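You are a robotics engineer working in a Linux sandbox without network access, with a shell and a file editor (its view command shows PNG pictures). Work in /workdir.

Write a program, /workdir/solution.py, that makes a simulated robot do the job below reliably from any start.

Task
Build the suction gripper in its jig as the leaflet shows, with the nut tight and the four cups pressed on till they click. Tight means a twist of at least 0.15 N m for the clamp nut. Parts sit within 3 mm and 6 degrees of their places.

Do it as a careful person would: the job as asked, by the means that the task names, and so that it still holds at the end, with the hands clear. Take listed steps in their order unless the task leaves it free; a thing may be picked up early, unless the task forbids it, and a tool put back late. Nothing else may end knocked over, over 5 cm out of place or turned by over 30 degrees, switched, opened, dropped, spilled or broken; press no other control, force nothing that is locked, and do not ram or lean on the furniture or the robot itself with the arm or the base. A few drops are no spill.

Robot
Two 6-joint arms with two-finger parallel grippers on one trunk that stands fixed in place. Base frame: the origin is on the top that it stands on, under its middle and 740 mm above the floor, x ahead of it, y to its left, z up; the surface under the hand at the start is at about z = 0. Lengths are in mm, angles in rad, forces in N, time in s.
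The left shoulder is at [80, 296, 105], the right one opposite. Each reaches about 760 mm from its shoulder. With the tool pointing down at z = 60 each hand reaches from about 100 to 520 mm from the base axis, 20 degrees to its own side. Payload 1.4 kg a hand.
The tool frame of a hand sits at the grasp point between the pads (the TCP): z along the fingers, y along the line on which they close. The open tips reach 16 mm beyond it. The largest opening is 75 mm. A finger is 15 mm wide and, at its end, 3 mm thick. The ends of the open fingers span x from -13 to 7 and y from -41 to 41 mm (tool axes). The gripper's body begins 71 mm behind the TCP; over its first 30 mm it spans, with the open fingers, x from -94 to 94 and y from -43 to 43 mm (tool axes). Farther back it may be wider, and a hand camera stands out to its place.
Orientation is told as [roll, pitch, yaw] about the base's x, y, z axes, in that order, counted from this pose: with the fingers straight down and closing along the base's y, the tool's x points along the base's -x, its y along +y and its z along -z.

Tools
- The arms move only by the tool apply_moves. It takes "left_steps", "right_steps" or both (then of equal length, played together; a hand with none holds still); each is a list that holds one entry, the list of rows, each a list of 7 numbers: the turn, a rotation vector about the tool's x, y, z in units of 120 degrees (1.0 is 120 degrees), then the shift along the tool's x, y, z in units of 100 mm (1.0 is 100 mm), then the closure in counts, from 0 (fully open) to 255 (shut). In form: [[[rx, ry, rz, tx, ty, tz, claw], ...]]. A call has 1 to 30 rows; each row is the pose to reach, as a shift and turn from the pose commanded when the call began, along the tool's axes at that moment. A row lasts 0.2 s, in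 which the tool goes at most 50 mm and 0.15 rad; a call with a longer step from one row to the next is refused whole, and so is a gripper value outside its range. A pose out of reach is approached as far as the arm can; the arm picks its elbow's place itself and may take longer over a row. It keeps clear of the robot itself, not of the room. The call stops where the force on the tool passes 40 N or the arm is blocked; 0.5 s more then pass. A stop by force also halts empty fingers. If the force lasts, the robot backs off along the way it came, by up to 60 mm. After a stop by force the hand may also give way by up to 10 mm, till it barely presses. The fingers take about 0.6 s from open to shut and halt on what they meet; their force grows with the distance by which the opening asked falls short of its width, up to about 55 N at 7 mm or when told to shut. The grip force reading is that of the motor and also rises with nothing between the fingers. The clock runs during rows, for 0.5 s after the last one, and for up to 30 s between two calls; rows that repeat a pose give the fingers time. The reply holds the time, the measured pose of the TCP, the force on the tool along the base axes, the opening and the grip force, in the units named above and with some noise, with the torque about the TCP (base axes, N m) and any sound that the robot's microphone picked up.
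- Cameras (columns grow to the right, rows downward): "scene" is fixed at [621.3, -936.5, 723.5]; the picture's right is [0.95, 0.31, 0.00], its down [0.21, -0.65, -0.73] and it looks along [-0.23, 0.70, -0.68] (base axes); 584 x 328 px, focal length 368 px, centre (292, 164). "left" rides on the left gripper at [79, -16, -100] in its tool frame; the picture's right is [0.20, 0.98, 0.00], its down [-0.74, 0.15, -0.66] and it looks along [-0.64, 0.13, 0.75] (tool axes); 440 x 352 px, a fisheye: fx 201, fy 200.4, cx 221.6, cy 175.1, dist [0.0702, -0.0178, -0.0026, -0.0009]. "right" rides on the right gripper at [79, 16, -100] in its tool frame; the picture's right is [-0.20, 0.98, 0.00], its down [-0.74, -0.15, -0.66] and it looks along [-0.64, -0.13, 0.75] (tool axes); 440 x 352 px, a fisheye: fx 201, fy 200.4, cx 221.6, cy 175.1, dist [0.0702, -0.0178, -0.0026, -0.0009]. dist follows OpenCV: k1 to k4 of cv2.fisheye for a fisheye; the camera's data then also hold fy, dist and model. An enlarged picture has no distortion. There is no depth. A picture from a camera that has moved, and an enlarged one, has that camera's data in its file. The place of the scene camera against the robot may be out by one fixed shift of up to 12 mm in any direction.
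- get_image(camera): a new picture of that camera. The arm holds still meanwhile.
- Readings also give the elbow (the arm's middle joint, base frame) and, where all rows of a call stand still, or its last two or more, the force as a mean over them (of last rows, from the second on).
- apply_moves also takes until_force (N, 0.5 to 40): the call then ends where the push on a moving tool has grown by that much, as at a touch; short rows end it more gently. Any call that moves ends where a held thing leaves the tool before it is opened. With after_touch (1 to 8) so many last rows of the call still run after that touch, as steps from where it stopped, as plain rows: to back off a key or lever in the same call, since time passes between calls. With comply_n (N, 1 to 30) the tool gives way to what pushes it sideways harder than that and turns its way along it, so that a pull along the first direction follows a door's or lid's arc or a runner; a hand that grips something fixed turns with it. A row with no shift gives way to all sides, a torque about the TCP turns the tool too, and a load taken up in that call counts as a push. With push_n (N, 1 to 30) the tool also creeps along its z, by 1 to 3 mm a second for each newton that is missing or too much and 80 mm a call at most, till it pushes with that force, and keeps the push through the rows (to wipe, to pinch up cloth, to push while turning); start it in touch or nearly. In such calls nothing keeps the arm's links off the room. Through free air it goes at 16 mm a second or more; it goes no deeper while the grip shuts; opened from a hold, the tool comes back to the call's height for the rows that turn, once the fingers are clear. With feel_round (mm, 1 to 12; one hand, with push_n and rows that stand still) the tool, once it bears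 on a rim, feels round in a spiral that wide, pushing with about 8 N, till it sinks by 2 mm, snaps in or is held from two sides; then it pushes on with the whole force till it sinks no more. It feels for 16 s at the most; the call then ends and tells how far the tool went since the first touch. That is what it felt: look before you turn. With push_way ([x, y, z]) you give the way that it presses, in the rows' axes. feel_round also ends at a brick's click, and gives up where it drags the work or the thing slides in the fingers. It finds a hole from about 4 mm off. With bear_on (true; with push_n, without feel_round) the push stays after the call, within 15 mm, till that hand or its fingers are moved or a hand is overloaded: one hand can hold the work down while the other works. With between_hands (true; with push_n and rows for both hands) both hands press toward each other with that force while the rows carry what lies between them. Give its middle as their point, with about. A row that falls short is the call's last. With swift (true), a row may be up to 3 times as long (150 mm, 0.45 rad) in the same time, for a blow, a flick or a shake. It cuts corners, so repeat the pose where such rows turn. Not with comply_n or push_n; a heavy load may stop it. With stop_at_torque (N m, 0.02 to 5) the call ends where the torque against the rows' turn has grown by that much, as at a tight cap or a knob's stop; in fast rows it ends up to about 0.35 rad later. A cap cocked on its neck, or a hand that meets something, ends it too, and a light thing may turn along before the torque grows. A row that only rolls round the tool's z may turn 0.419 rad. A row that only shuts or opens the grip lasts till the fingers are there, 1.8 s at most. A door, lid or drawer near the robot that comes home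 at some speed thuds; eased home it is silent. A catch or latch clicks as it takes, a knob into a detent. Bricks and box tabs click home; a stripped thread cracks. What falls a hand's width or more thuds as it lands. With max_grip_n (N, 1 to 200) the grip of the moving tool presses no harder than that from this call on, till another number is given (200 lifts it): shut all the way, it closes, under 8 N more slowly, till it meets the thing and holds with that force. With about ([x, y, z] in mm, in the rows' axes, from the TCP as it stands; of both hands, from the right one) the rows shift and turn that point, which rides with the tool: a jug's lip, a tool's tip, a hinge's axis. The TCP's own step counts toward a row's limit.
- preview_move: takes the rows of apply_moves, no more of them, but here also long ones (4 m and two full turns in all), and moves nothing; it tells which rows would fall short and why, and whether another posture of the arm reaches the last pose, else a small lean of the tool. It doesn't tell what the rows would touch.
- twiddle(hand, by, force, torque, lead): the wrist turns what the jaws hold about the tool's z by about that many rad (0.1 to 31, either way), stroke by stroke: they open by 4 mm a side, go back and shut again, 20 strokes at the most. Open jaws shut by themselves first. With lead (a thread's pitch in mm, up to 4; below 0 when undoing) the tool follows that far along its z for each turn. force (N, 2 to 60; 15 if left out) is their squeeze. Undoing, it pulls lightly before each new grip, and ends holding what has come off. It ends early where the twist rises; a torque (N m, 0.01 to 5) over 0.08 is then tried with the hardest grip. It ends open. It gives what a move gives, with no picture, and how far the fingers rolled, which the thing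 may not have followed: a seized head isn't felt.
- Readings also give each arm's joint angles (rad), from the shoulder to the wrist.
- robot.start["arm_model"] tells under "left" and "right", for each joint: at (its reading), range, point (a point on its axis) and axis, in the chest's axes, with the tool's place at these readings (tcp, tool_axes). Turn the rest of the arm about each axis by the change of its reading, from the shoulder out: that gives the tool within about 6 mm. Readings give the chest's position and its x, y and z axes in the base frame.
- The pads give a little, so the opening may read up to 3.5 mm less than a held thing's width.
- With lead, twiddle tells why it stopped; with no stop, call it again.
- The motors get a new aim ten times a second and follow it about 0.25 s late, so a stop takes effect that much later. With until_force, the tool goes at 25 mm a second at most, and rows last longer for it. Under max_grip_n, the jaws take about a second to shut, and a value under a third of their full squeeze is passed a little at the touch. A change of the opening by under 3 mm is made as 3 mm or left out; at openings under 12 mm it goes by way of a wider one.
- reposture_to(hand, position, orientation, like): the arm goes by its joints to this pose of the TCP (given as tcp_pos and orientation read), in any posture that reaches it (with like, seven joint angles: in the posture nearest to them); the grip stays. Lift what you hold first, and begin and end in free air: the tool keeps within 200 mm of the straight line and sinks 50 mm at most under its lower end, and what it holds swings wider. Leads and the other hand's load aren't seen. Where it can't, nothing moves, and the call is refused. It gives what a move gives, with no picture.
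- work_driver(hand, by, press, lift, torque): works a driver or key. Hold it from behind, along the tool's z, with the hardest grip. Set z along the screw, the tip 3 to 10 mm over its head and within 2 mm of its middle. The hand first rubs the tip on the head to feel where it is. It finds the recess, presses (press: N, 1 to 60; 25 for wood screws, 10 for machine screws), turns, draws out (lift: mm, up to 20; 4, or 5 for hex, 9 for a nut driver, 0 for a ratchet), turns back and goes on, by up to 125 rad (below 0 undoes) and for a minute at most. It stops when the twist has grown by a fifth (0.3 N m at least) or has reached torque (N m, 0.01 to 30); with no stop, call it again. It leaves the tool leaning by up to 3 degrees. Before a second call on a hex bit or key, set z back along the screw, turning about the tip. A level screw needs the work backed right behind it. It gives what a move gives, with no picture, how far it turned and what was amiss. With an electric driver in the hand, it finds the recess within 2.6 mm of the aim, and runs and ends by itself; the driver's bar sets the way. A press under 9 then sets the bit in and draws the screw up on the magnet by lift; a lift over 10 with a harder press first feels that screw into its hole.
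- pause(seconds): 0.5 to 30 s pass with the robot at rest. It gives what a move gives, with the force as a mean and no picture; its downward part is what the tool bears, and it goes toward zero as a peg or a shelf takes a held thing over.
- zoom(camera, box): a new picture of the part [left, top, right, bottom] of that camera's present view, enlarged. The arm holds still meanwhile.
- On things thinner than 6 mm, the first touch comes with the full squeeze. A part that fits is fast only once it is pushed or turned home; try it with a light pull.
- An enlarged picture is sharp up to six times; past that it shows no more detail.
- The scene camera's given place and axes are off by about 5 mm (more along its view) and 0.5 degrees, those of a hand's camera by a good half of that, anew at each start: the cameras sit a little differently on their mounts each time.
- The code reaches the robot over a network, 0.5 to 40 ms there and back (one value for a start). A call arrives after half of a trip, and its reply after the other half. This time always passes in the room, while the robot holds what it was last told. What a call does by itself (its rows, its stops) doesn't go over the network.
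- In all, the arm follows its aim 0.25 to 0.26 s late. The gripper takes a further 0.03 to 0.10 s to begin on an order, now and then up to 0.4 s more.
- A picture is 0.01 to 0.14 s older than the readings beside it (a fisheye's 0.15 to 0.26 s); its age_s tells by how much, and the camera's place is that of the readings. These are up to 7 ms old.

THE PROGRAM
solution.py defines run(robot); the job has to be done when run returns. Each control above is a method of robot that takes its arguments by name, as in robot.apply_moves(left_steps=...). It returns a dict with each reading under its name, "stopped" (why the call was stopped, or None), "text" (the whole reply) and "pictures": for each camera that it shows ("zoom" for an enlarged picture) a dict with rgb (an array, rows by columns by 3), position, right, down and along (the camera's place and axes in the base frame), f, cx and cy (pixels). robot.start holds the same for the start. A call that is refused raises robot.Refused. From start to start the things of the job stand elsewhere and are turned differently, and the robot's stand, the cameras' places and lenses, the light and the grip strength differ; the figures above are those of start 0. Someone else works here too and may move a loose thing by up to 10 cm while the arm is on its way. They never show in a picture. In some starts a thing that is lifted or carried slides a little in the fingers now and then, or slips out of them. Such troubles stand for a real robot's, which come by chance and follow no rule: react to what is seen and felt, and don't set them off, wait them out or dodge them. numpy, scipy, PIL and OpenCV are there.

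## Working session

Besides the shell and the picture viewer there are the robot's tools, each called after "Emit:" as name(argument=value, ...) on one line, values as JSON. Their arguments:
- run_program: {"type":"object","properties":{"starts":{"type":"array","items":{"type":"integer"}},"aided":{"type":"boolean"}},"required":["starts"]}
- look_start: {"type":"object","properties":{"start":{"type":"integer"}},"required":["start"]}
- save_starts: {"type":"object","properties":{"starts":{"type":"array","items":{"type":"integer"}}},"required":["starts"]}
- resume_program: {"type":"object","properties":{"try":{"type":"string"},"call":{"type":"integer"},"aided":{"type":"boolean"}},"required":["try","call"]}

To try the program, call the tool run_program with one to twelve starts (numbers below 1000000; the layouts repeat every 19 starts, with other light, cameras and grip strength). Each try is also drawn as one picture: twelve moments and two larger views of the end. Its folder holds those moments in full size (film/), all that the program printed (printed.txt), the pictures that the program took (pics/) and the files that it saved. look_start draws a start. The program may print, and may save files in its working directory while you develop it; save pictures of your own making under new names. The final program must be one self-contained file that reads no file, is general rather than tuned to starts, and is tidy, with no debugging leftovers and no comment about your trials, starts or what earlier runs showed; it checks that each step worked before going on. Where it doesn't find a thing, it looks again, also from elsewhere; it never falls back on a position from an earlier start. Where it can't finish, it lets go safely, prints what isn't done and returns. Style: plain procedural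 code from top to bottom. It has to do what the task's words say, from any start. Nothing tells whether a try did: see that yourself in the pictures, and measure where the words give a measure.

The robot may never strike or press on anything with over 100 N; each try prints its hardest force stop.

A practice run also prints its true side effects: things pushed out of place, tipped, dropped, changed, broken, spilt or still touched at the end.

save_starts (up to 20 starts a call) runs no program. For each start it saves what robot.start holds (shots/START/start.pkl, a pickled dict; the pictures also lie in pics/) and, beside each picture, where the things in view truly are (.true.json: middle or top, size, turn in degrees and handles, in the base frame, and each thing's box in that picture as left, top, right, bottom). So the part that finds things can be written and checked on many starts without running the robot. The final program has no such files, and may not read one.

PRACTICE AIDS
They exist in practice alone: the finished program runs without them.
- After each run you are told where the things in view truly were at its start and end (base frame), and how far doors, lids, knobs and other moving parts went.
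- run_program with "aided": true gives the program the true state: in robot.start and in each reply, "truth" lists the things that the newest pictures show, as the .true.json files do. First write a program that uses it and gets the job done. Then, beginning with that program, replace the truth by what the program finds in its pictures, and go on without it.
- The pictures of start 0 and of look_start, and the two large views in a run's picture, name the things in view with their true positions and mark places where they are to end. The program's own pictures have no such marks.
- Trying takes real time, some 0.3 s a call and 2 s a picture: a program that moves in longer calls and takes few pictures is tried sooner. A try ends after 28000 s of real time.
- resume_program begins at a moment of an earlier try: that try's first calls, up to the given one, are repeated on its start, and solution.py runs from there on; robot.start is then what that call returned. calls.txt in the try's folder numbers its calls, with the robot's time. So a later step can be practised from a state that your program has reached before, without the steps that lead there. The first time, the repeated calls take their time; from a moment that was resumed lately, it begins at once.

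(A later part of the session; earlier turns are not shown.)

```bash
cd /workdir && cat src/30_vision.py src/35_find.py
```

```text
# ------------------------------------------------------------------ vision

def prepared(picture, pose=None):
    """Adds the camera's pose and the picture as lightness and two white-balanced colour planes."""
    told = shift(picture["position"])
    told[:3, :3] = Rotation.from_matrix(np.c_[picture["right"], picture["down"], picture["along"]]).as_matrix()
    rgb = picture["rgb"].astype(np.float32)
    sample = rgb[::4, ::4].reshape(-1, 3)
    sample = sample[(np.ptp(sample, axis=1) < 0.3 * sample.max(1)) & (sample.min(1) > 25) & (sample.max(1) < 250)]
    if len(sample) > 200:
        rgb /= np.median(sample / sample.mean(1, keepdims=True), axis=0).astype(np.float32)
    return dict(picture, told=told, pose=told if pose is None else pose, balanced=rgb, planes=planes_of(rgb),
                size=rgb.shape[1::-1], tints={})


def planes_of(rgb):
    return rgb @ np.array([[0.3, 1, 0.5], [0.55, -1, 0.5], [0.15, 0, -1]], np.float32)


def project(picture, points):
    """Pixels of points given in the camera's own axes."""
    x, y, z = np.moveaxis(np.asarray(points, float), -1, 0)
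    if picture.get("model") == "fisheye":
        r = np.hypot(x, y) + 1e-9
        t = np.minimum(np.arctan2(r, z), 1.4)
        scale = t * np.polyval([*picture["dist"][::-1], 1], t * t) / r
    else:
        scale = 1 / np.maximum(z, 1e-3)
    return np.stack([picture["f"] * scale * x + picture["cx"] - 0.5,
                     picture.get("fy", picture["f"]) * scale * y + picture["cy"] - 0.5], -1)


def pixels(picture, points):
    return project(picture, moved(inv(picture["pose"]), points))


def inside(picture, uv, border=2.0):
    return np.all((uv >= border) & (uv <= np.array(picture["size"]) - 1 - border), axis=-1)


def sampled(image, uv):
    flat = np.ascontiguousarray(uv, np.float32).reshape(-1, uv.shape[-2], 2)
    values = cv2.remap(image, flat, None, cv2.INTER_LINEAR, borderMode=cv2.BORDER_REPLICATE)
    return values.reshape(uv.shape[:-1] + image.shape[2:])


def cast(eye, rays, bodies):
    """Distance to, and shaded colour of, what each ray meets among (shape, pose) bodies."""
    depth, colour = np.full(len(rays), 1e9), np.tile(np.array(TABLE, float), (len(rays), 1))
    for shape, T in bodies:
        origin, local = moved(inv(T), eye), rays @ T[:3, :3]
        for part in shape:
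            towards = part["middle"] - origin
            near = np.flatnonzero((local @ towards) ** 2 > towards @ towards - part["radius"] ** 2)
            if not len(near):
                continue
            slope = local[near] @ part["normals"].T
            t = (part["offsets"] - part["normals"] @ origin) / np.where(np.abs(slope) < 1e-9, 1e-9, slope)
            entries = np.where(slope < -1e-9, t, -1e9)
            enter, leave = entries.max(1), np.where(slope >= -1e-9, t, 1e9).min(1)
            hit = (enter < leave) & (enter > 0) & (enter < depth[near])
            up = part["normals"][entries.argmax(1)[hit]] @ T[2, :3]
            depth[near[hit]] = enter[hit]
            colour[near[hit]] = part["colour"] * (0.62 + 0.38 * np.maximum(up, -0.5))[:, None]
    return depth, colour


def outline(picture, shape, T, others, most=500):
    """Visible edge points of a shape: own coordinates, normals in the picture, and the change of colour across."""
    eye = picture["pose"][:3, 3]
    edges = np.vstack([part["edges"] for part in shape])
    sight = moved(inv(T), eye) - edges[:, :3]
    front = np.c_[np.sum(sight * edges[:, 6:9], 1), np.sum(sight * edges[:, 9:], 1)] > 0
    crease = front.all(1) & (np.sum(edges[:, 6:9] * edges[:, 9:], 1) < 0.6)
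    edges = edges[(front[:, 0] != front[:, 1]) | crease]
    edges = edges[inside(picture, pixels(picture, moved(T, edges[:, :3])), 4)]
    edges = edges[np.linspace(0, len(edges) - 1, min(len(edges), 2 * most)).astype(int)]
    points, along = moved(T, edges[:, :3]), edges[:, 3:6] @ T[:3, :3].T
    reach = norm(points - eye)
    across = unit(np.cross(along, points - eye))
    uv = pixels(picture, points)
    tangent = unit(pixels(picture, points + 0.1 * along) - uv)
    normal = np.c_[-tangent[:, 1], tangent[:, 0]]
    px_per_mm = np.sum((pixels(picture, points + 0.1 * across) - uv) * normal, 1) / 0.1
    aside = across / np.where(np.abs(px_per_mm) < 1e-3, 1e-3, px_per_mm)[:, None]
    rays = unit(points - eye + np.array([-2.5, -0.3, 0.3, 2.5])[:, None, None] * aside)
    depth, colour = cast(eye, rays.reshape(-1, 3), [(shape, T), *others])
    depth, colour = depth.reshape(4, -1), planes_of(colour.reshape(4, -1, 3))
    change = colour[2] - colour[1]
    clean = np.maximum(norm(colour[0] - colour[1]), norm(colour[3] - colour[2])) < 0.45 * norm(change)
    keep = clean & (norm(change) > 12) & (depth[1:3].min(0) > reach - 0.6 - 3 * norm(aside))
    return edges[keep, :3], normal[keep], change[keep]


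def responses(picture, uv, normal, change, reach):
    """How strongly the picture shows the expected change at each half pixel along the normals."""
    steps = np.arange(-reach - 2, reach + 2.1, 0.5)
    line = uv[:, None] + steps[:, None] * normal[:, None]
    tangent = np.c_[-normal[:, 1], normal[:, 0]][:, None]
    profile = sum(sampled(picture["planes"], line + k * tangent) for k in (-1.2, 0, 1.2)) / 3
    slope = ndimage.gaussian_filter1d(profile, 1.8, axis=1, order=1) * 2
    coloured = norm(change[:, 1:]) > 25
    wanted = unit(change * np.where(coloured[:, None], [0.05, 1, 1], [1, 0, 0]))
    response = np.einsum("nsc,nc->ns", slope, wanted)
    response[~coloured] -= 0.5 * norm(slope[~coloured][..., 1:])
    response[~inside(picture, line, 1)] = 0
    return steps[4:-4], response[:, 4:-4]


def matches(picture, uv, normal, change, reach):
    """Offset along each normal to the likeliest edge, and its strength."""
    steps, response = responses(picture, uv, normal, change, reach)
    peak = (response[:, 1:-1] > response[:, :-2]) & (response[:, 1:-1] >= response[:, 2:])
    merit = np.where(peak, np.minimum(response[:, 1:-1], 25) * np.exp(-(steps[1:-1] / reach) ** 2), 0)
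    best, rows = merit.argmax(1) + 1, np.arange(len(uv))
    a, b, c = response[rows, best - 1], response[rows, best], response[rows, best + 1]
    return steps[best] + 0.25 * np.clip((a - c) / np.minimum(a - 2 * b + c, -1e-6), -1, 1), np.where(merit.max(1) > 0, b, 0)


def fit_pose(pictures, shape, T0, spread, others=(), reaches=(8, 4, 2.5), start=None, most=500):
    """Moves a shape until its edges lie on those in the pictures.

    spread says how far it may be from T0, in mm and rad along its own axes.
    Returns the pose, the share of its edges that were found, and their number.
    """
    x = np.zeros(6) if start is None else vector(inv(T0) @ start)
    prior, nudges = np.diag(1 / np.square(spread)), np.diag([0.01] * 3 + [1e-4] * 3)
    share = count = 0
    for reach in reaches:
        T, found = T0 @ motion(x), []
        for picture in pictures:
            points, normal, change = outline(picture, shape, T, others, most)
            if len(points):
                uv = pixels(picture, moved(T, points))
                offset, strength = matches(picture, uv, normal, change, reach)
                found.append((picture, points, normal, np.sum(uv * normal, 1) + offset, strength))
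        if not found:
            return T, 0.0, 0
        strength = np.concatenate([f[4] for f in found])
        trust = np.clip((strength - 1) / 3, 0, 1)

        def misses(v):
            P = T0 @ motion(v)
            return np.concatenate([np.sum(pixels(f[0], moved(P, f[1])) * f[2], 1) - f[3] for f in found])

        for scale in np.geomspace(0.6 * reach, max(0.15 * reach, 0.5), 4):
            miss = misses(x)
            J = np.array([(misses(x + nudge) - miss) / nudge.sum() for nudge in nudges])
            weight = trust / (1 + (miss / scale) ** 2) ** 2 / (2 * scale) ** 2
            x = x - np.linalg.solve((J * weight) @ J.T + prior, (J * weight) @ miss + prior @ x)
        good = (np.abs(misses(x)) < 1.2) & (strength > 1.8)
        share, count = good.mean(), int(good.sum())
    return T0 @ motion(x), share, count


# ----------------------------------------------------------- finding things

HUES = {"red": (-14, 11, 0.5), "orange": (13, 33, 0.5), "brass": (35, 58, 0.42), "green": (61, 170, 0.3), "blue": (195, 230, 0.5)}
ENOUGH = {"light": 0.25, "dark": 0.35, "busy": 0.25}  # how much a thing has to stand out; 0.5 for a colour


def tint_of(rgb, tint):
    """How much each pixel has of a colour, of lightness or of darkness."""
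    hue, saturation, value = cv2.split(cv2.cvtColor(rgb.astype(np.float32), cv2.COLOR_RGB2HSV))
    if tint in HUES:
        low, high, least = HUES[tint]
        off = np.abs(wrap(hue - (low + high) / 2, 360)) - (high - low) / 2
        return np.clip(0.5 - off / 4, 0, 1) * np.clip((saturation - least) * 8 + 0.5, 0, 1) * (value > 12)
    return np.log(value + 4) * (-1 if tint == "dark" else 1)


def tint_map(picture, tint, px_per_mm):
    """A picture's map of one tint; "busy" is fine detail, such as print or a spring's wire."""
    blur = 2 ** np.clip(np.round(np.log2(0.6 * px_per_mm) * 2) / 2, -0.5, 2) if tint == "busy" else 0.7
    if (tint, blur) not in picture["tints"]:
        if tint == "busy":
            light = np.log(picture["planes"][..., 0] + 4)
            detail = np.abs(cv2.GaussianBlur(light, (0, 0), blur) - cv2.GaussianBlur(light, (0, 0), 2.5 * blur))
            values = np.clip(cv2.GaussianBlur(detail, (0, 0), 1.5 * blur) / 0.05, 0, 1)
        else:
            values = tint_of(cv2.GaussianBlur(picture["balanced"], (0, 0), blur), tint)
        picture["tints"][tint, blur] = values.astype(np.float32)
    return picture["tints"][tint, blur]


def open_view(picture, bodies):
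    """1 where none of the bodies covers the picture."""
    mask = np.ones(picture["size"][::-1], np.uint8)
    for shape, T in bodies:
        for part in shape:
            corners = moved(inv(picture["pose"]) @ T, part["corners"])
            ahead, behind = corners[corners[:, 2] > 10], corners[corners[:, 2] <= 10]
            a, b = np.repeat(ahead, len(behind), 0), np.tile(behind, (len(ahead), 1))
            corners = np.vstack([ahead, a + (b - a) * (10 - a[:, 2:]) / (b[:, 2:] - a[:, 2:])])
            if len(corners):
                cv2.fillConvexPoly(mask, cv2.convexHull(np.clip(project(picture, corners), -3e4, 3e4).astype(np.int32)), 0)
    return cv2.copyMakeBorder(mask[1:-1, 1:-1], 1, 1, 1, 1, cv2.BORDER_CONSTANT).astype(np.float32)


def rays_through(picture, uv):
    local = np.concatenate([(uv + 0.5 - [picture["cx"], picture["cy"]]) / picture["f"], np.ones_like(uv[..., :1])], -1)
    return unit(local @ picture["pose"][:3, :3].T)


def at_height(picture, uv, z):
    eye, ray = picture["pose"][:3, 3], rays_through(picture, uv)
    return eye + ray * (z - eye[2]) / ray[..., 2:]


def scale_at(picture, point):
    return picture["f"] / max(moved(inv(picture["pose"]), point)[2], 20)


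def blobs(picture, mask, kind, centre, reach, height):
    """Spots at a height over the table where a blob of the kind's tint and size shows, the clearest first."""
    size, tint = KINDS[kind]["size"], KINDS[kind]["tint"]
    step = np.clip(size / 5, 2.5, 6)
    line = np.arange(-reach - 2 * size, reach + 2 * size, step)
    grid = np.stack([*np.meshgrid(centre[0] + line, centre[1] + line), np.full((len(line),) * 2, height)], -1)
    uv = pixels(picture, grid)
    seen = sampled(mask, uv)
    values = sampled(tint_map(picture, tint, scale_at(picture, [*centre[:2], 0])), uv) * seen
    (inner, cover), (outer, wide) = [[cv2.GaussianBlur(m, (0, 0), k * size / step) for m in (values, seen)] for k in (0.45, 1.4)]
    merit = np.where((cover > 0.3) & (norm(grid[..., :2] - centre[:2]) < reach), inner / (cover + 1e-6) - outer / (wide + 1e-6), 0)
    peaks = (merit == ndimage.maximum_filter(merit, int(1.5 * size / step) | 1)) & (merit > 0.03)
    return grid[peaks][np.argsort(-merit[peaks])]


def slide(picture, mask, kind, T, reach):
    """Slides a thing's silhouette over its map; returns how well it stands out at best, and the pose there."""
    shape, tint = KINDS[kind]["shape"], KINDS[kind]["tint"]
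    middle = moved(T, KINDS[kind]["middle"])
    scale = scale_at(picture, middle)
    corners = pixels(picture, moved(T, np.vstack([part["corners"] for part in shape])))
    low, high = corners.min(0), corners.max(0)
    cell = (high - low).max() / 36
    rim, spare = 4, int(np.clip(reach * scale / cell, 2, 40))
    uv = np.stack(np.meshgrid(*[np.arange(a - (rim + spare) * cell, b + (rim + spare) * cell, cell) for a, b in zip(low, high)]), -1)
    rays = rays_through(picture, uv[spare:-spare, spare:-spare])
    depth, colour = cast(picture["pose"][:3, 3], rays.reshape(-1, 3), [(shape, T)])
    body = (depth < 1e8).reshape(rays.shape[:2]).astype(np.uint8)
    around = cv2.dilate(body, np.ones((2 * rim - 1,) * 2, np.uint8)) - body
    if tint != "busy":
        shown = tint_of(colour.reshape(rays.shape), tint)
        body = body * (shown > shown[0, 0] + 0.3)
    seen = sampled(mask, uv)
    values = sampled(tint_map(picture, tint, scale), uv) * seen
    (inner, cover), (outer, wide) = [[cv2.matchTemplate(m, np.float32(w / max(w.sum(), 1)), cv2.TM_CCORR) for m in (values, seen)]
                                     for w in (body, around)]
    merit = np.where((cover > 0.45) & (wide > 0.3), (inner / (cover + 1e-6) - outer / (wide + 1e-6)) * np.minimum(cover + 0.3, 1), -1)
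    row, column = np.unravel_index(merit.argmax(), merit.shape)
    there = at_height(picture, pixels(picture, middle) + (np.array([column, row]) - spare) * cell, middle[2])
    return merit.max(), shift(there - middle) @ T


def find(picture, kind, centre, reach, hiding, rests=(np.eye(4),), most=1, sureness=2.0):
    """The things of a kind within reach of a spot, as (merit, pose), the surest first.

    hiding are the bodies that may cover them; sureness is how well the table's height is known (mm).
    """
    about, mask, found = KINDS[kind], open_view(picture, hiding), []
    height = np.mean([moved(rest, about["middle"])[2] for rest in rests])
    for spot in blobs(picture, mask, kind, np.asarray(centre, float), reach, height)[:3 * most + 3]:
        trials = []
        for rest in rests:
            folds = about["folds"] if lean_of(rest) < 0.1 else 1
            for yaw in np.arange(0, 2 * np.pi / folds - 0.01, np.pi / 12) if folds else [0]:
                T = turn(2, yaw) @ rest
                T = shift(*(spot - moved(T, about["middle"]))[:2]) @ T
                trials.append(slide(picture, mask, kind, T, 0.4 * about["size"] + 5))
        trials.sort(key=lambda trial: -trial[0])
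        fits = []
        for standing, T in trials[:2]:
            if standing > ENOUGH.get(about["tint"], 0.5) and standing > 0.85 * trials[0][0]:
                T, share = settle_on_table([picture], kind, T, hiding, 0.08 * about["size"] + 2, sureness)
                fits.append((share, standing, T))
        if fits:
            share, standing, T = max(fits, key=lambda fit: fit[0])
            if all(norm(T[:2, 3] - other[:2, 3]) > about["size"] for _, _, other in found):
                found.append((share, standing, T))
    return sorted(found, key=lambda f: -f[0])


def settle_on_table(pictures, kind, T, hiding, reach, sureness):
    """Fits a thing that rests on a level surface and lies within reach (mm) of T."""
    level = shift(T[:3, 3])
    shape = placed(KINDS[kind]["shape"], inv(level) @ T)
    px = max(3.0, reach * scale_at(pictures[-1], T[:3, 3]))
    spread = [2 * reach, 2 * reach, sureness, sureness / 800, sureness / 800, 0.3 if KINDS[kind]["folds"] or lean_of(T) > 0.1 else 1e-4]
    fitted, share, _ = fit_pose(pictures, shape, level, spread, hiding, np.geomspace(px, 2.5, 2 + int(np.log2(px / 2.5))))
    return fitted @ inv(level) @ T, share


def placed(shape, T):
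    """A shape moved into other axes."""
    R = T[:3, :3].T
    return [dict(part, normals=part["normals"] @ R, offsets=part["offsets"] + part["normals"] @ R @ T[:3, 3],
                 corners=moved(T, part["corners"]), middle=moved(T, part["middle"]),
                 edges=np.c_[moved(T, part["edges"][:, :3]), (part["edges"][:, 3:].reshape(-1, 3) @ R).reshape(-1, 9)])
            for part in shape]
```

```bash
cd /workdir && cat src/40_arm.py
```

```text
# ---------------------------------------------------- where the hands truly are
# The readings are off by a turn in each joint, the play in the gears, and the seats of the arm and the gripper.

PLAY = np.array([2.6, 0.5, 0.8, 1.2, 1.9, 0.8]) / 1000
DOUBT = np.r_[[0.06] * 6, [0.5] * 6, 20, 20, 6, 0.008, 0.008, 0.02, [8] * 3, [0.01] * 3]


def note(reply):
    """Takes in the readings and sounds of a reply."""
    for hand, side in zip(HANDS, (-1, 1)):
        arm, read = S[hand], np.eye(4)
        read[:3, :3] = Rotation.from_euler("xyz", reply[hand + "_orientation"]).as_matrix()
        read = shift(reply[hand + "_tcp_pos"]) @ read @ DOWN
        q = (np.delete(reply[hand + "_joint angles"], 2) - [0, 0, 0, 0, np.pi / 2, 0]) * [side, 1, 1, 1, side, side]
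        rough, weight = forward(hand, q), np.array([20] * 3 + [3000] * 3)
        miss = np.r_[read[:3, 3] - rough[:3, 3], vector(read @ inv(rough))[3:]] * weight
        J = jacobian(hand, q) * weight[:, None]
        q = q + np.linalg.solve(J.T @ J + 1e6 * np.eye(6), J.T @ miss)
        slack = np.clip(arm["slack"] - (q - arm.get("q", q)), -PLAY, PLAY)
        arm.update(q=q, slack=slack, links=q + slack * arm["play"], gap=reply[hand + "_finger_gap"],
                   force=np.array(reply[hand + "_wrist_force"]))
    S["heard"] += " ".join(line for line in reply["text"].splitlines() if not line.startswith((*HANDS, "chest", "t:")))
    S["t"] = reply["t"]  # dev
    return reply


def tool_at(hand, links=None):
    """The true pose of the tool, now or at other angles."""
    arm = S[hand]
    return arm["stand"] @ forward(hand, (arm["links"] if links is None else links) + arm["offsets"]) @ arm["mount"]


def angles_for(hand, T):
    arm = S[hand]
    return inverse(hand, inv(arm["stand"]) @ T @ inv(arm["mount"])) - arm["offsets"]


def adopt(hand, errors):
    arm = S[hand]
    stand = shift(arm["base"]) @ motion(errors[12:18]) @ shift(-arm["base"])
    arm.update(errors=errors, offsets=errors[:6], play=1 + errors[6:12], stand=stand,
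               mount=arm["told lens"] @ motion(errors[18:]) @ inv(arm["lens"]))
    arm["links"] = arm["q"] + arm["slack"] * arm["play"]


def learn_errors(hand):
    """Fits the arm's errors to all its sightings of the jig."""
    arm = S[hand]
    q, slack, seen = map(np.array, zip(*arm["sightings"]))

    def misses(errors):
        adopt(hand, errors)
        off = inv(seen[:, 0]) @ tool_at(hand, q + slack * arm["play"]) @ arm["lens"] @ seen[:, 1]
        turns = Rotation.from_matrix(off[:, :3, :3]).as_rotvec()
        return np.r_[off[:, :3, 3].ravel() / 0.4, turns.ravel() / 0.002, errors / DOUBT]

    adopt(hand, least_squares(misses, arm["errors"], x_scale=DOUBT, loss="soft_l1", f_scale=2, max_nfev=25).x)
    log(hand, "errors", arm["errors"][:6] * 1000, arm["play"], arm["errors"][12:] * ([1] * 3 + [1000] * 3 + [1] * 3 + [1000] * 3), "rms", misses(arm["errors"])[:-24].std())  # dev


# ------------------------------------------------------------ keeping clear

def true_frames(hand, links):
    arm = S[hand]
    frames = [arm["stand"] @ F for F in link_frames(hand, links + arm["offsets"])]
    return frames[:5] + [frames[5] @ arm["mount"]]


def arm_hulls(hand, links=None):
    F = true_frames(hand, S[hand]["links"] if links is None else links)
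    foot = S[hand]["stand"] @ shift(*S[hand]["base"][:2])
    return [drum(48, 0, 150, foot), hull(-40, 40, -105, 105, 0, 4, frame=foot), drum(42, -264, 45, F[1]),
            hull(-40, 105, -42, 42, -285, -165, frame=F[2]), drum(38, -245, 40, F[2]), drum(50, -74, 45, F[3]),
            drum(40, -200, -100, F[5] @ shift(-44)), hull(-94, 10, -70, 70, -101, -42, frame=F[5]),
            hull(-45, 7, -55, 55, -42, 16, frame=F[5]), hull(0, 95, -30, 30, -135, -85, frame=F[5])]


def gripper_balls(hand, gap):
    """The gripper as balls (x, y, z, radius) in the tool's axes; those of the fingers are mere points."""
    cuts, balls = np.array(FINGER_CUTS[::-1]), []
    for z in (16, 13.5, 8, 1, -6, -13, -22, -32, -42):
        back, front, recess, thick = (np.interp(z, cuts[:, 0], cuts[:, k]) for k in range(1, 5))
        balls += [(x, side * (gap / 2 + y), z, 0) for x in np.linspace(back, front, 2 + int((front - back) / 14))
                  for y in (recess, thick) for side in (1, -1)]
    for x in np.linspace(-83, -1, 5):
        balls += [(x, y, -55, 14) for y in np.linspace(-1, 1, 5) * (gap / 2 + 19)]
        balls += [(x, y, -82, 20) for y in (-27, 0, 27)]
    camera = S[hand]["lens"][:3, 3]
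    balls += [(*(camera + (camera - [-10, 0, -135]) * -k / 5), 13) for k in range(1, 5)]
    return np.array(balls + [(*(camera + [4, 0, -5]), 18), (-44, 0, -125, 40), (-44, 0, -175, 46)])


def load_balls(kind, grip):
    """A held part as balls in the tool's axes."""
    balls = []
    for T, half, rounding in KINDS[kind]["hulls"]:
        radius = min(half)
        lines = [np.linspace(radius - h, h - radius, 1 + int(np.ceil(2 * (h - radius) / max(radius, 8)))) for h in half]
        balls += [(*centre, radius) for centre in moved(grip @ T, np.stack(np.meshgrid(*lines), -1).reshape(-1, 3))]
    return np.array(balls)


def obstacles(hand, but=()):
    """The hulls of all that a hand has to keep clear of."""
    things = [thing for thing in S["things"] if thing["state"] != "held" and not any(thing is b for b in but)]
    hulls = [(thing["pose"] @ T, half, rounding) for thing in things for T, half, rounding in KINDS[thing["kind"]]["hulls"]]
    return hulls + arm_hulls(HANDS[1 - HANDS.index(hand)]) + arm_hulls(hand)[:1]


def distances(points, one_hull):
    T, half, rounding = one_hull
    d = np.abs((points - T[:3, 3]) @ T[:3, :3]) - half + [rounding, rounding, 0]
    flat = np.hypot(np.maximum(d[..., 0], 0), np.maximum(d[..., 1], 0)) + np.minimum(np.maximum(d[..., 0], d[..., 1]), 0) - rounding
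    return np.hypot(np.maximum(flat, 0), np.maximum(d[..., 2], 0)) + np.minimum(np.maximum(flat, d[..., 2]), 0)


def clearance(tools, balls, hulls, most=30.0):
    """For each tool pose, how far its balls stay from the hulls (up to most), and from the table."""
    points = balls[:, :3] @ tools[:, :3, :3].transpose(0, 2, 1) + tools[:, None, :3, 3]
    middle = np.array([-10, 0, -70])
    middles, extent = tools[:, :3, :3] @ middle + tools[:, :3, 3], (norm(balls[:, :3] - middle) + balls[:, 3]).max()
    lowest, room = (points[..., 2] - balls[:, 3]).min(1), np.full(len(tools), most)
    for one in hulls:
        top = one[0][2, 3] + np.abs(one[0][2, :3]) @ one[1]
        near = np.flatnonzero((distances(middles, one) < extent + room) & (lowest < top + room))
        room[near] = np.minimum(room[near], (distances(points[near], one) - balls[:, 3]).min(1, initial=most))
    return room, lowest


def balls_now(hand, gap=None):
    arm = S[hand]
    balls = gripper_balls(hand, max(arm["gap"], gap or 0))
    return np.vstack([balls, load_balls(arm["load"]["kind"], arm["grip"])]) if arm["load"] else balls


def spaced(hand, corners, mm, rad):
    """Joint angles along straight legs between corners, with steps of the tool no longer than given."""
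    path = [corners[0]]
    for a, b in zip(corners, corners[1:]):
        T = forward(hand, np.linspace(a, b, 5))
        cosine = (np.einsum("nij,nij->n", T[1:, :3, :3], T[:-1, :3, :3]) - 1) / 2
        steps = 4 * max(norm(np.diff(T[:, :3, 3], axis=0)).max() / mm, np.arccos(np.clip(cosine, -1, 1)).max() / rad)
        path += list(np.linspace(a, b, 1 + max(1, int(np.ceil(steps))))[1:])


def way_to(hand, goal, gap=None):
    """Corners of a way through the joints' angles that rises over the small things and keeps clear of the rest."""
    start, balls, hulls = S[hand]["links"], balls_now(hand, gap), obstacles(hand)

    def spare(corners):
        path = spaced(hand, corners, 12, 0.08)
        tools = tool_at(hand, path)
        room, lowest = clearance(tools, balls, hulls)
        gone = np.r_[0, np.cumsum(norm(np.diff(tools[:, :3, 3], axis=0)))]
        aside = [norm(tools[:, :2, 3] - tools[end, :2, 3]) for end in (0, -1)]
        wanted = np.minimum.reduce([room[0] - 2 + 0.1 * gone, room[-1] - 2 + 0.1 * (gone[-1] - gone), np.full(len(path), 22)])
        height = np.minimum.reduce([lowest[0] - 4 + 0.5 * aside[0], lowest[-1] - 4 + 0.5 * aside[1], np.full(len(path), 92)])
        return min((room - wanted).min(), (lowest - height).min())

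    def lifted(q, lift, fold):
        return np.clip(q + np.array([0, -lift - fold, fold, 0, 0, 0]), Q_LOW, Q_HIGH)

    ways = [[start, goal]]
    for lift, fold in itertools.product((0.08, 0.16, 0.3, 0.5), (0, 0.3, 0.7)):
        a, b = lifted(start, lift, fold), lifted(goal, lift, fold)
        ways += [[start, a, goal], [start, b, goal], [start, a, b, goal]]
    ways.sort(key=lambda way: np.abs(np.diff(way, axis=0) * [1, 1.5, 1.2, 0.6, 0.5, 0.5]).max(1).sum() + 0.05 * len(way))
    for _ in range(150):
        lift, fold = S["dice"].uniform(0.05, 0.5, 2), S["dice"].uniform(-0.2, 0.8, 2)
        middle = np.clip((start + goal) / 2 + S["dice"].normal([0, -0.6, 0.2, 0, 0, 0], [0.4, 0.3, 0.4, 0.3, 0.3, 0.6]), Q_LOW, Q_HIGH)
        ways.append([start, lifted(start, lift[0], fold[0]), middle, lifted(goal, lift[1], fold[1]), goal])
    return next((way for way in ways if spare(np.array(way)) >= 0), None)


# ------------------------------------------------------------------- moving

LAG = np.array([6, 18, 16, 18, 14, 12]) / 1000  # how far friction holds a joint behind its order
LEVERS = np.array([330, 320, 260, 240, 170, 90])


def claw_for(gap):
    return int(np.clip(round(255 * (1 - gap / 75)), 0, 255))


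def reset_aim(hand):
    """Orders the arm to where it is, so that its commanded pose is known again."""
    arm = S[hand]
    T = forward(hand, arm["q"])
    angles = Rotation.from_matrix((T @ DOWN)[:3, :3]).as_euler("xyz")
    arm["aim"] = arm["q"]
    note(S["robot"].reposture_to(hand=hand, position=T[:3, 3].tolist(), orientation=angles.tolist()))


def send(hand, orders, gap=None, **options):
    """Plays joint orders as rows; gap is the opening asked. Returns False where a call was cut short."""
    arm = S[hand]
    if gap is not None:
        arm["claw"] = claw_for(gap)
    orders = spaced(hand, [arm["aim"], *np.clip(orders, Q_LOW - 0.03, Q_HIGH + 0.03)], 46, 0.14)[1:]
    for rows in np.array_split(orders, -(-len(orders) // 30)):
        steps = [vector(step) for step in inv(forward(hand, arm["aim"])) @ forward(hand, rows)]
        steps = [[*(v[3:] / np.radians(120)), *(v[:3] / 100), arm["claw"]] for v in steps]
        before = len(S["heard"])
        reply = note(S["robot"].apply_moves(**{hand + "_steps": [steps]}, **options))
        arm["aim"] = rows[-1]
        if S["heard"][before:]: log("heard", S["heard"][before:], reply["stopped"])  # dev
        if reply["stopped"] or re.search("short|out of reach", S["heard"][before:]):
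            reset_aim(hand)
            return False
    return True


def follow(hand, path, gap=None):
    """Moves along a path of link angles, leading each joint by its friction, and comes to rest at the end."""
    arm = S[hand]
    lead = np.tanh(np.diff(path, axis=0) * max(len(path) - 1, 1) / 0.004)
    orders = path[1:] + lead * (LAG + PLAY * arm["play"])
    return send(hand, [*orders, orders[-1], orders[-1] - lead[-1] * LAG], gap)


def travel(hand, goal, gap=None):
    """Goes to link angles by a clear way. Returns whether it got there."""
    way = way_to(hand, goal, gap)
    if way is None: log("no way", hand, S[hand]["links"], goal)  # dev
    return way is not None and follow(hand, spaced(hand, way, 38, 0.115), gap)


def glide(hand, T, gap=None, step=15.0):
    """Goes to a tool pose in a straight line, as nearly as the joints allow."""
    now = tool_at(hand)
    way = vector(inv(now) @ T)
    count = int(np.ceil(max(norm(way[:3]) / step, norm(way[3:]) / 0.08, 1)))
    path = angles_for(hand, np.array([between(now, T, k / count) for k in range(1, count + 1)]))
    path = np.clip(path[~np.isnan(path).any(1)], Q_LOW - 0.02, Q_HIGH + 0.02)
    return len(path) > 0 and follow(hand, np.vstack([S[hand]["links"], path]), gap)


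def miss_of(hand, T, point):
    """How far a point of the tool is from its place at T, with a turn counted over 60 mm."""
    now = tool_at(hand)
    return max(norm((moved(now, point) - moved(T, point)) * [1, 1, 0.6]), 60 * norm(vector(inv(now) @ T)[3:]))


def settle(hand, T, tolerance=0.7, point=(0, 0, 0), rounds=7):
    """Nudges the sticking joints with short pulses until the tool is at T."""
    arm, goal, push = S[hand], angles_for(hand, T), LAG.copy()
    trace = []  # dev
    for _ in range(rounds):
        trace.append(round(miss_of(hand, T, point), 1))  # dev
        if np.isnan(goal).any() or miss_of(hand, T, point) < tolerance:
            break
        short = goal - arm["links"]
        way = np.sign(short) * (np.abs(short) * LEVERS > 0.35 * tolerance)
        order = np.where(way, goal + way * PLAY * arm["play"], arm["q"])
        send(hand, [order + way * push] * 3 + [order])
        push = np.clip(push + np.clip(0.7 * way * (goal - arm["links"]), -0.004, 0.003), 0.4 * LAG, 1.8 * LAG)
    log("   settle", trace, round(miss_of(hand, T, point), 1), (goal - arm["links"]) * 1000)  # dev
    return miss_of(hand, T, point) < 2.5 * tolerance


def above(hand, T, height):
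    """A tool pose this much over T; where the joints forbid that, it is tipped outward or drawn back a little."""
    outward = turn(2, np.arctan2(*(T[:2, 3] - S[hand]["base"][:2])[::-1]))
    for tip, back in ((0, 0), (0.1, 0), (0, 10), (0.2, 0), (0, 25), (0.3, 0), (0, 45), (0.45, 0)):
        P = shift(T[:3, 3] + [0, 0, height] - back * outward[:3, 0])
        P[:3, :3] = (outward @ turn(1, -tip) @ inv(outward) @ T)[:3, :3]
        if in_range(angles_for(hand, P)):
            break
    return P
```

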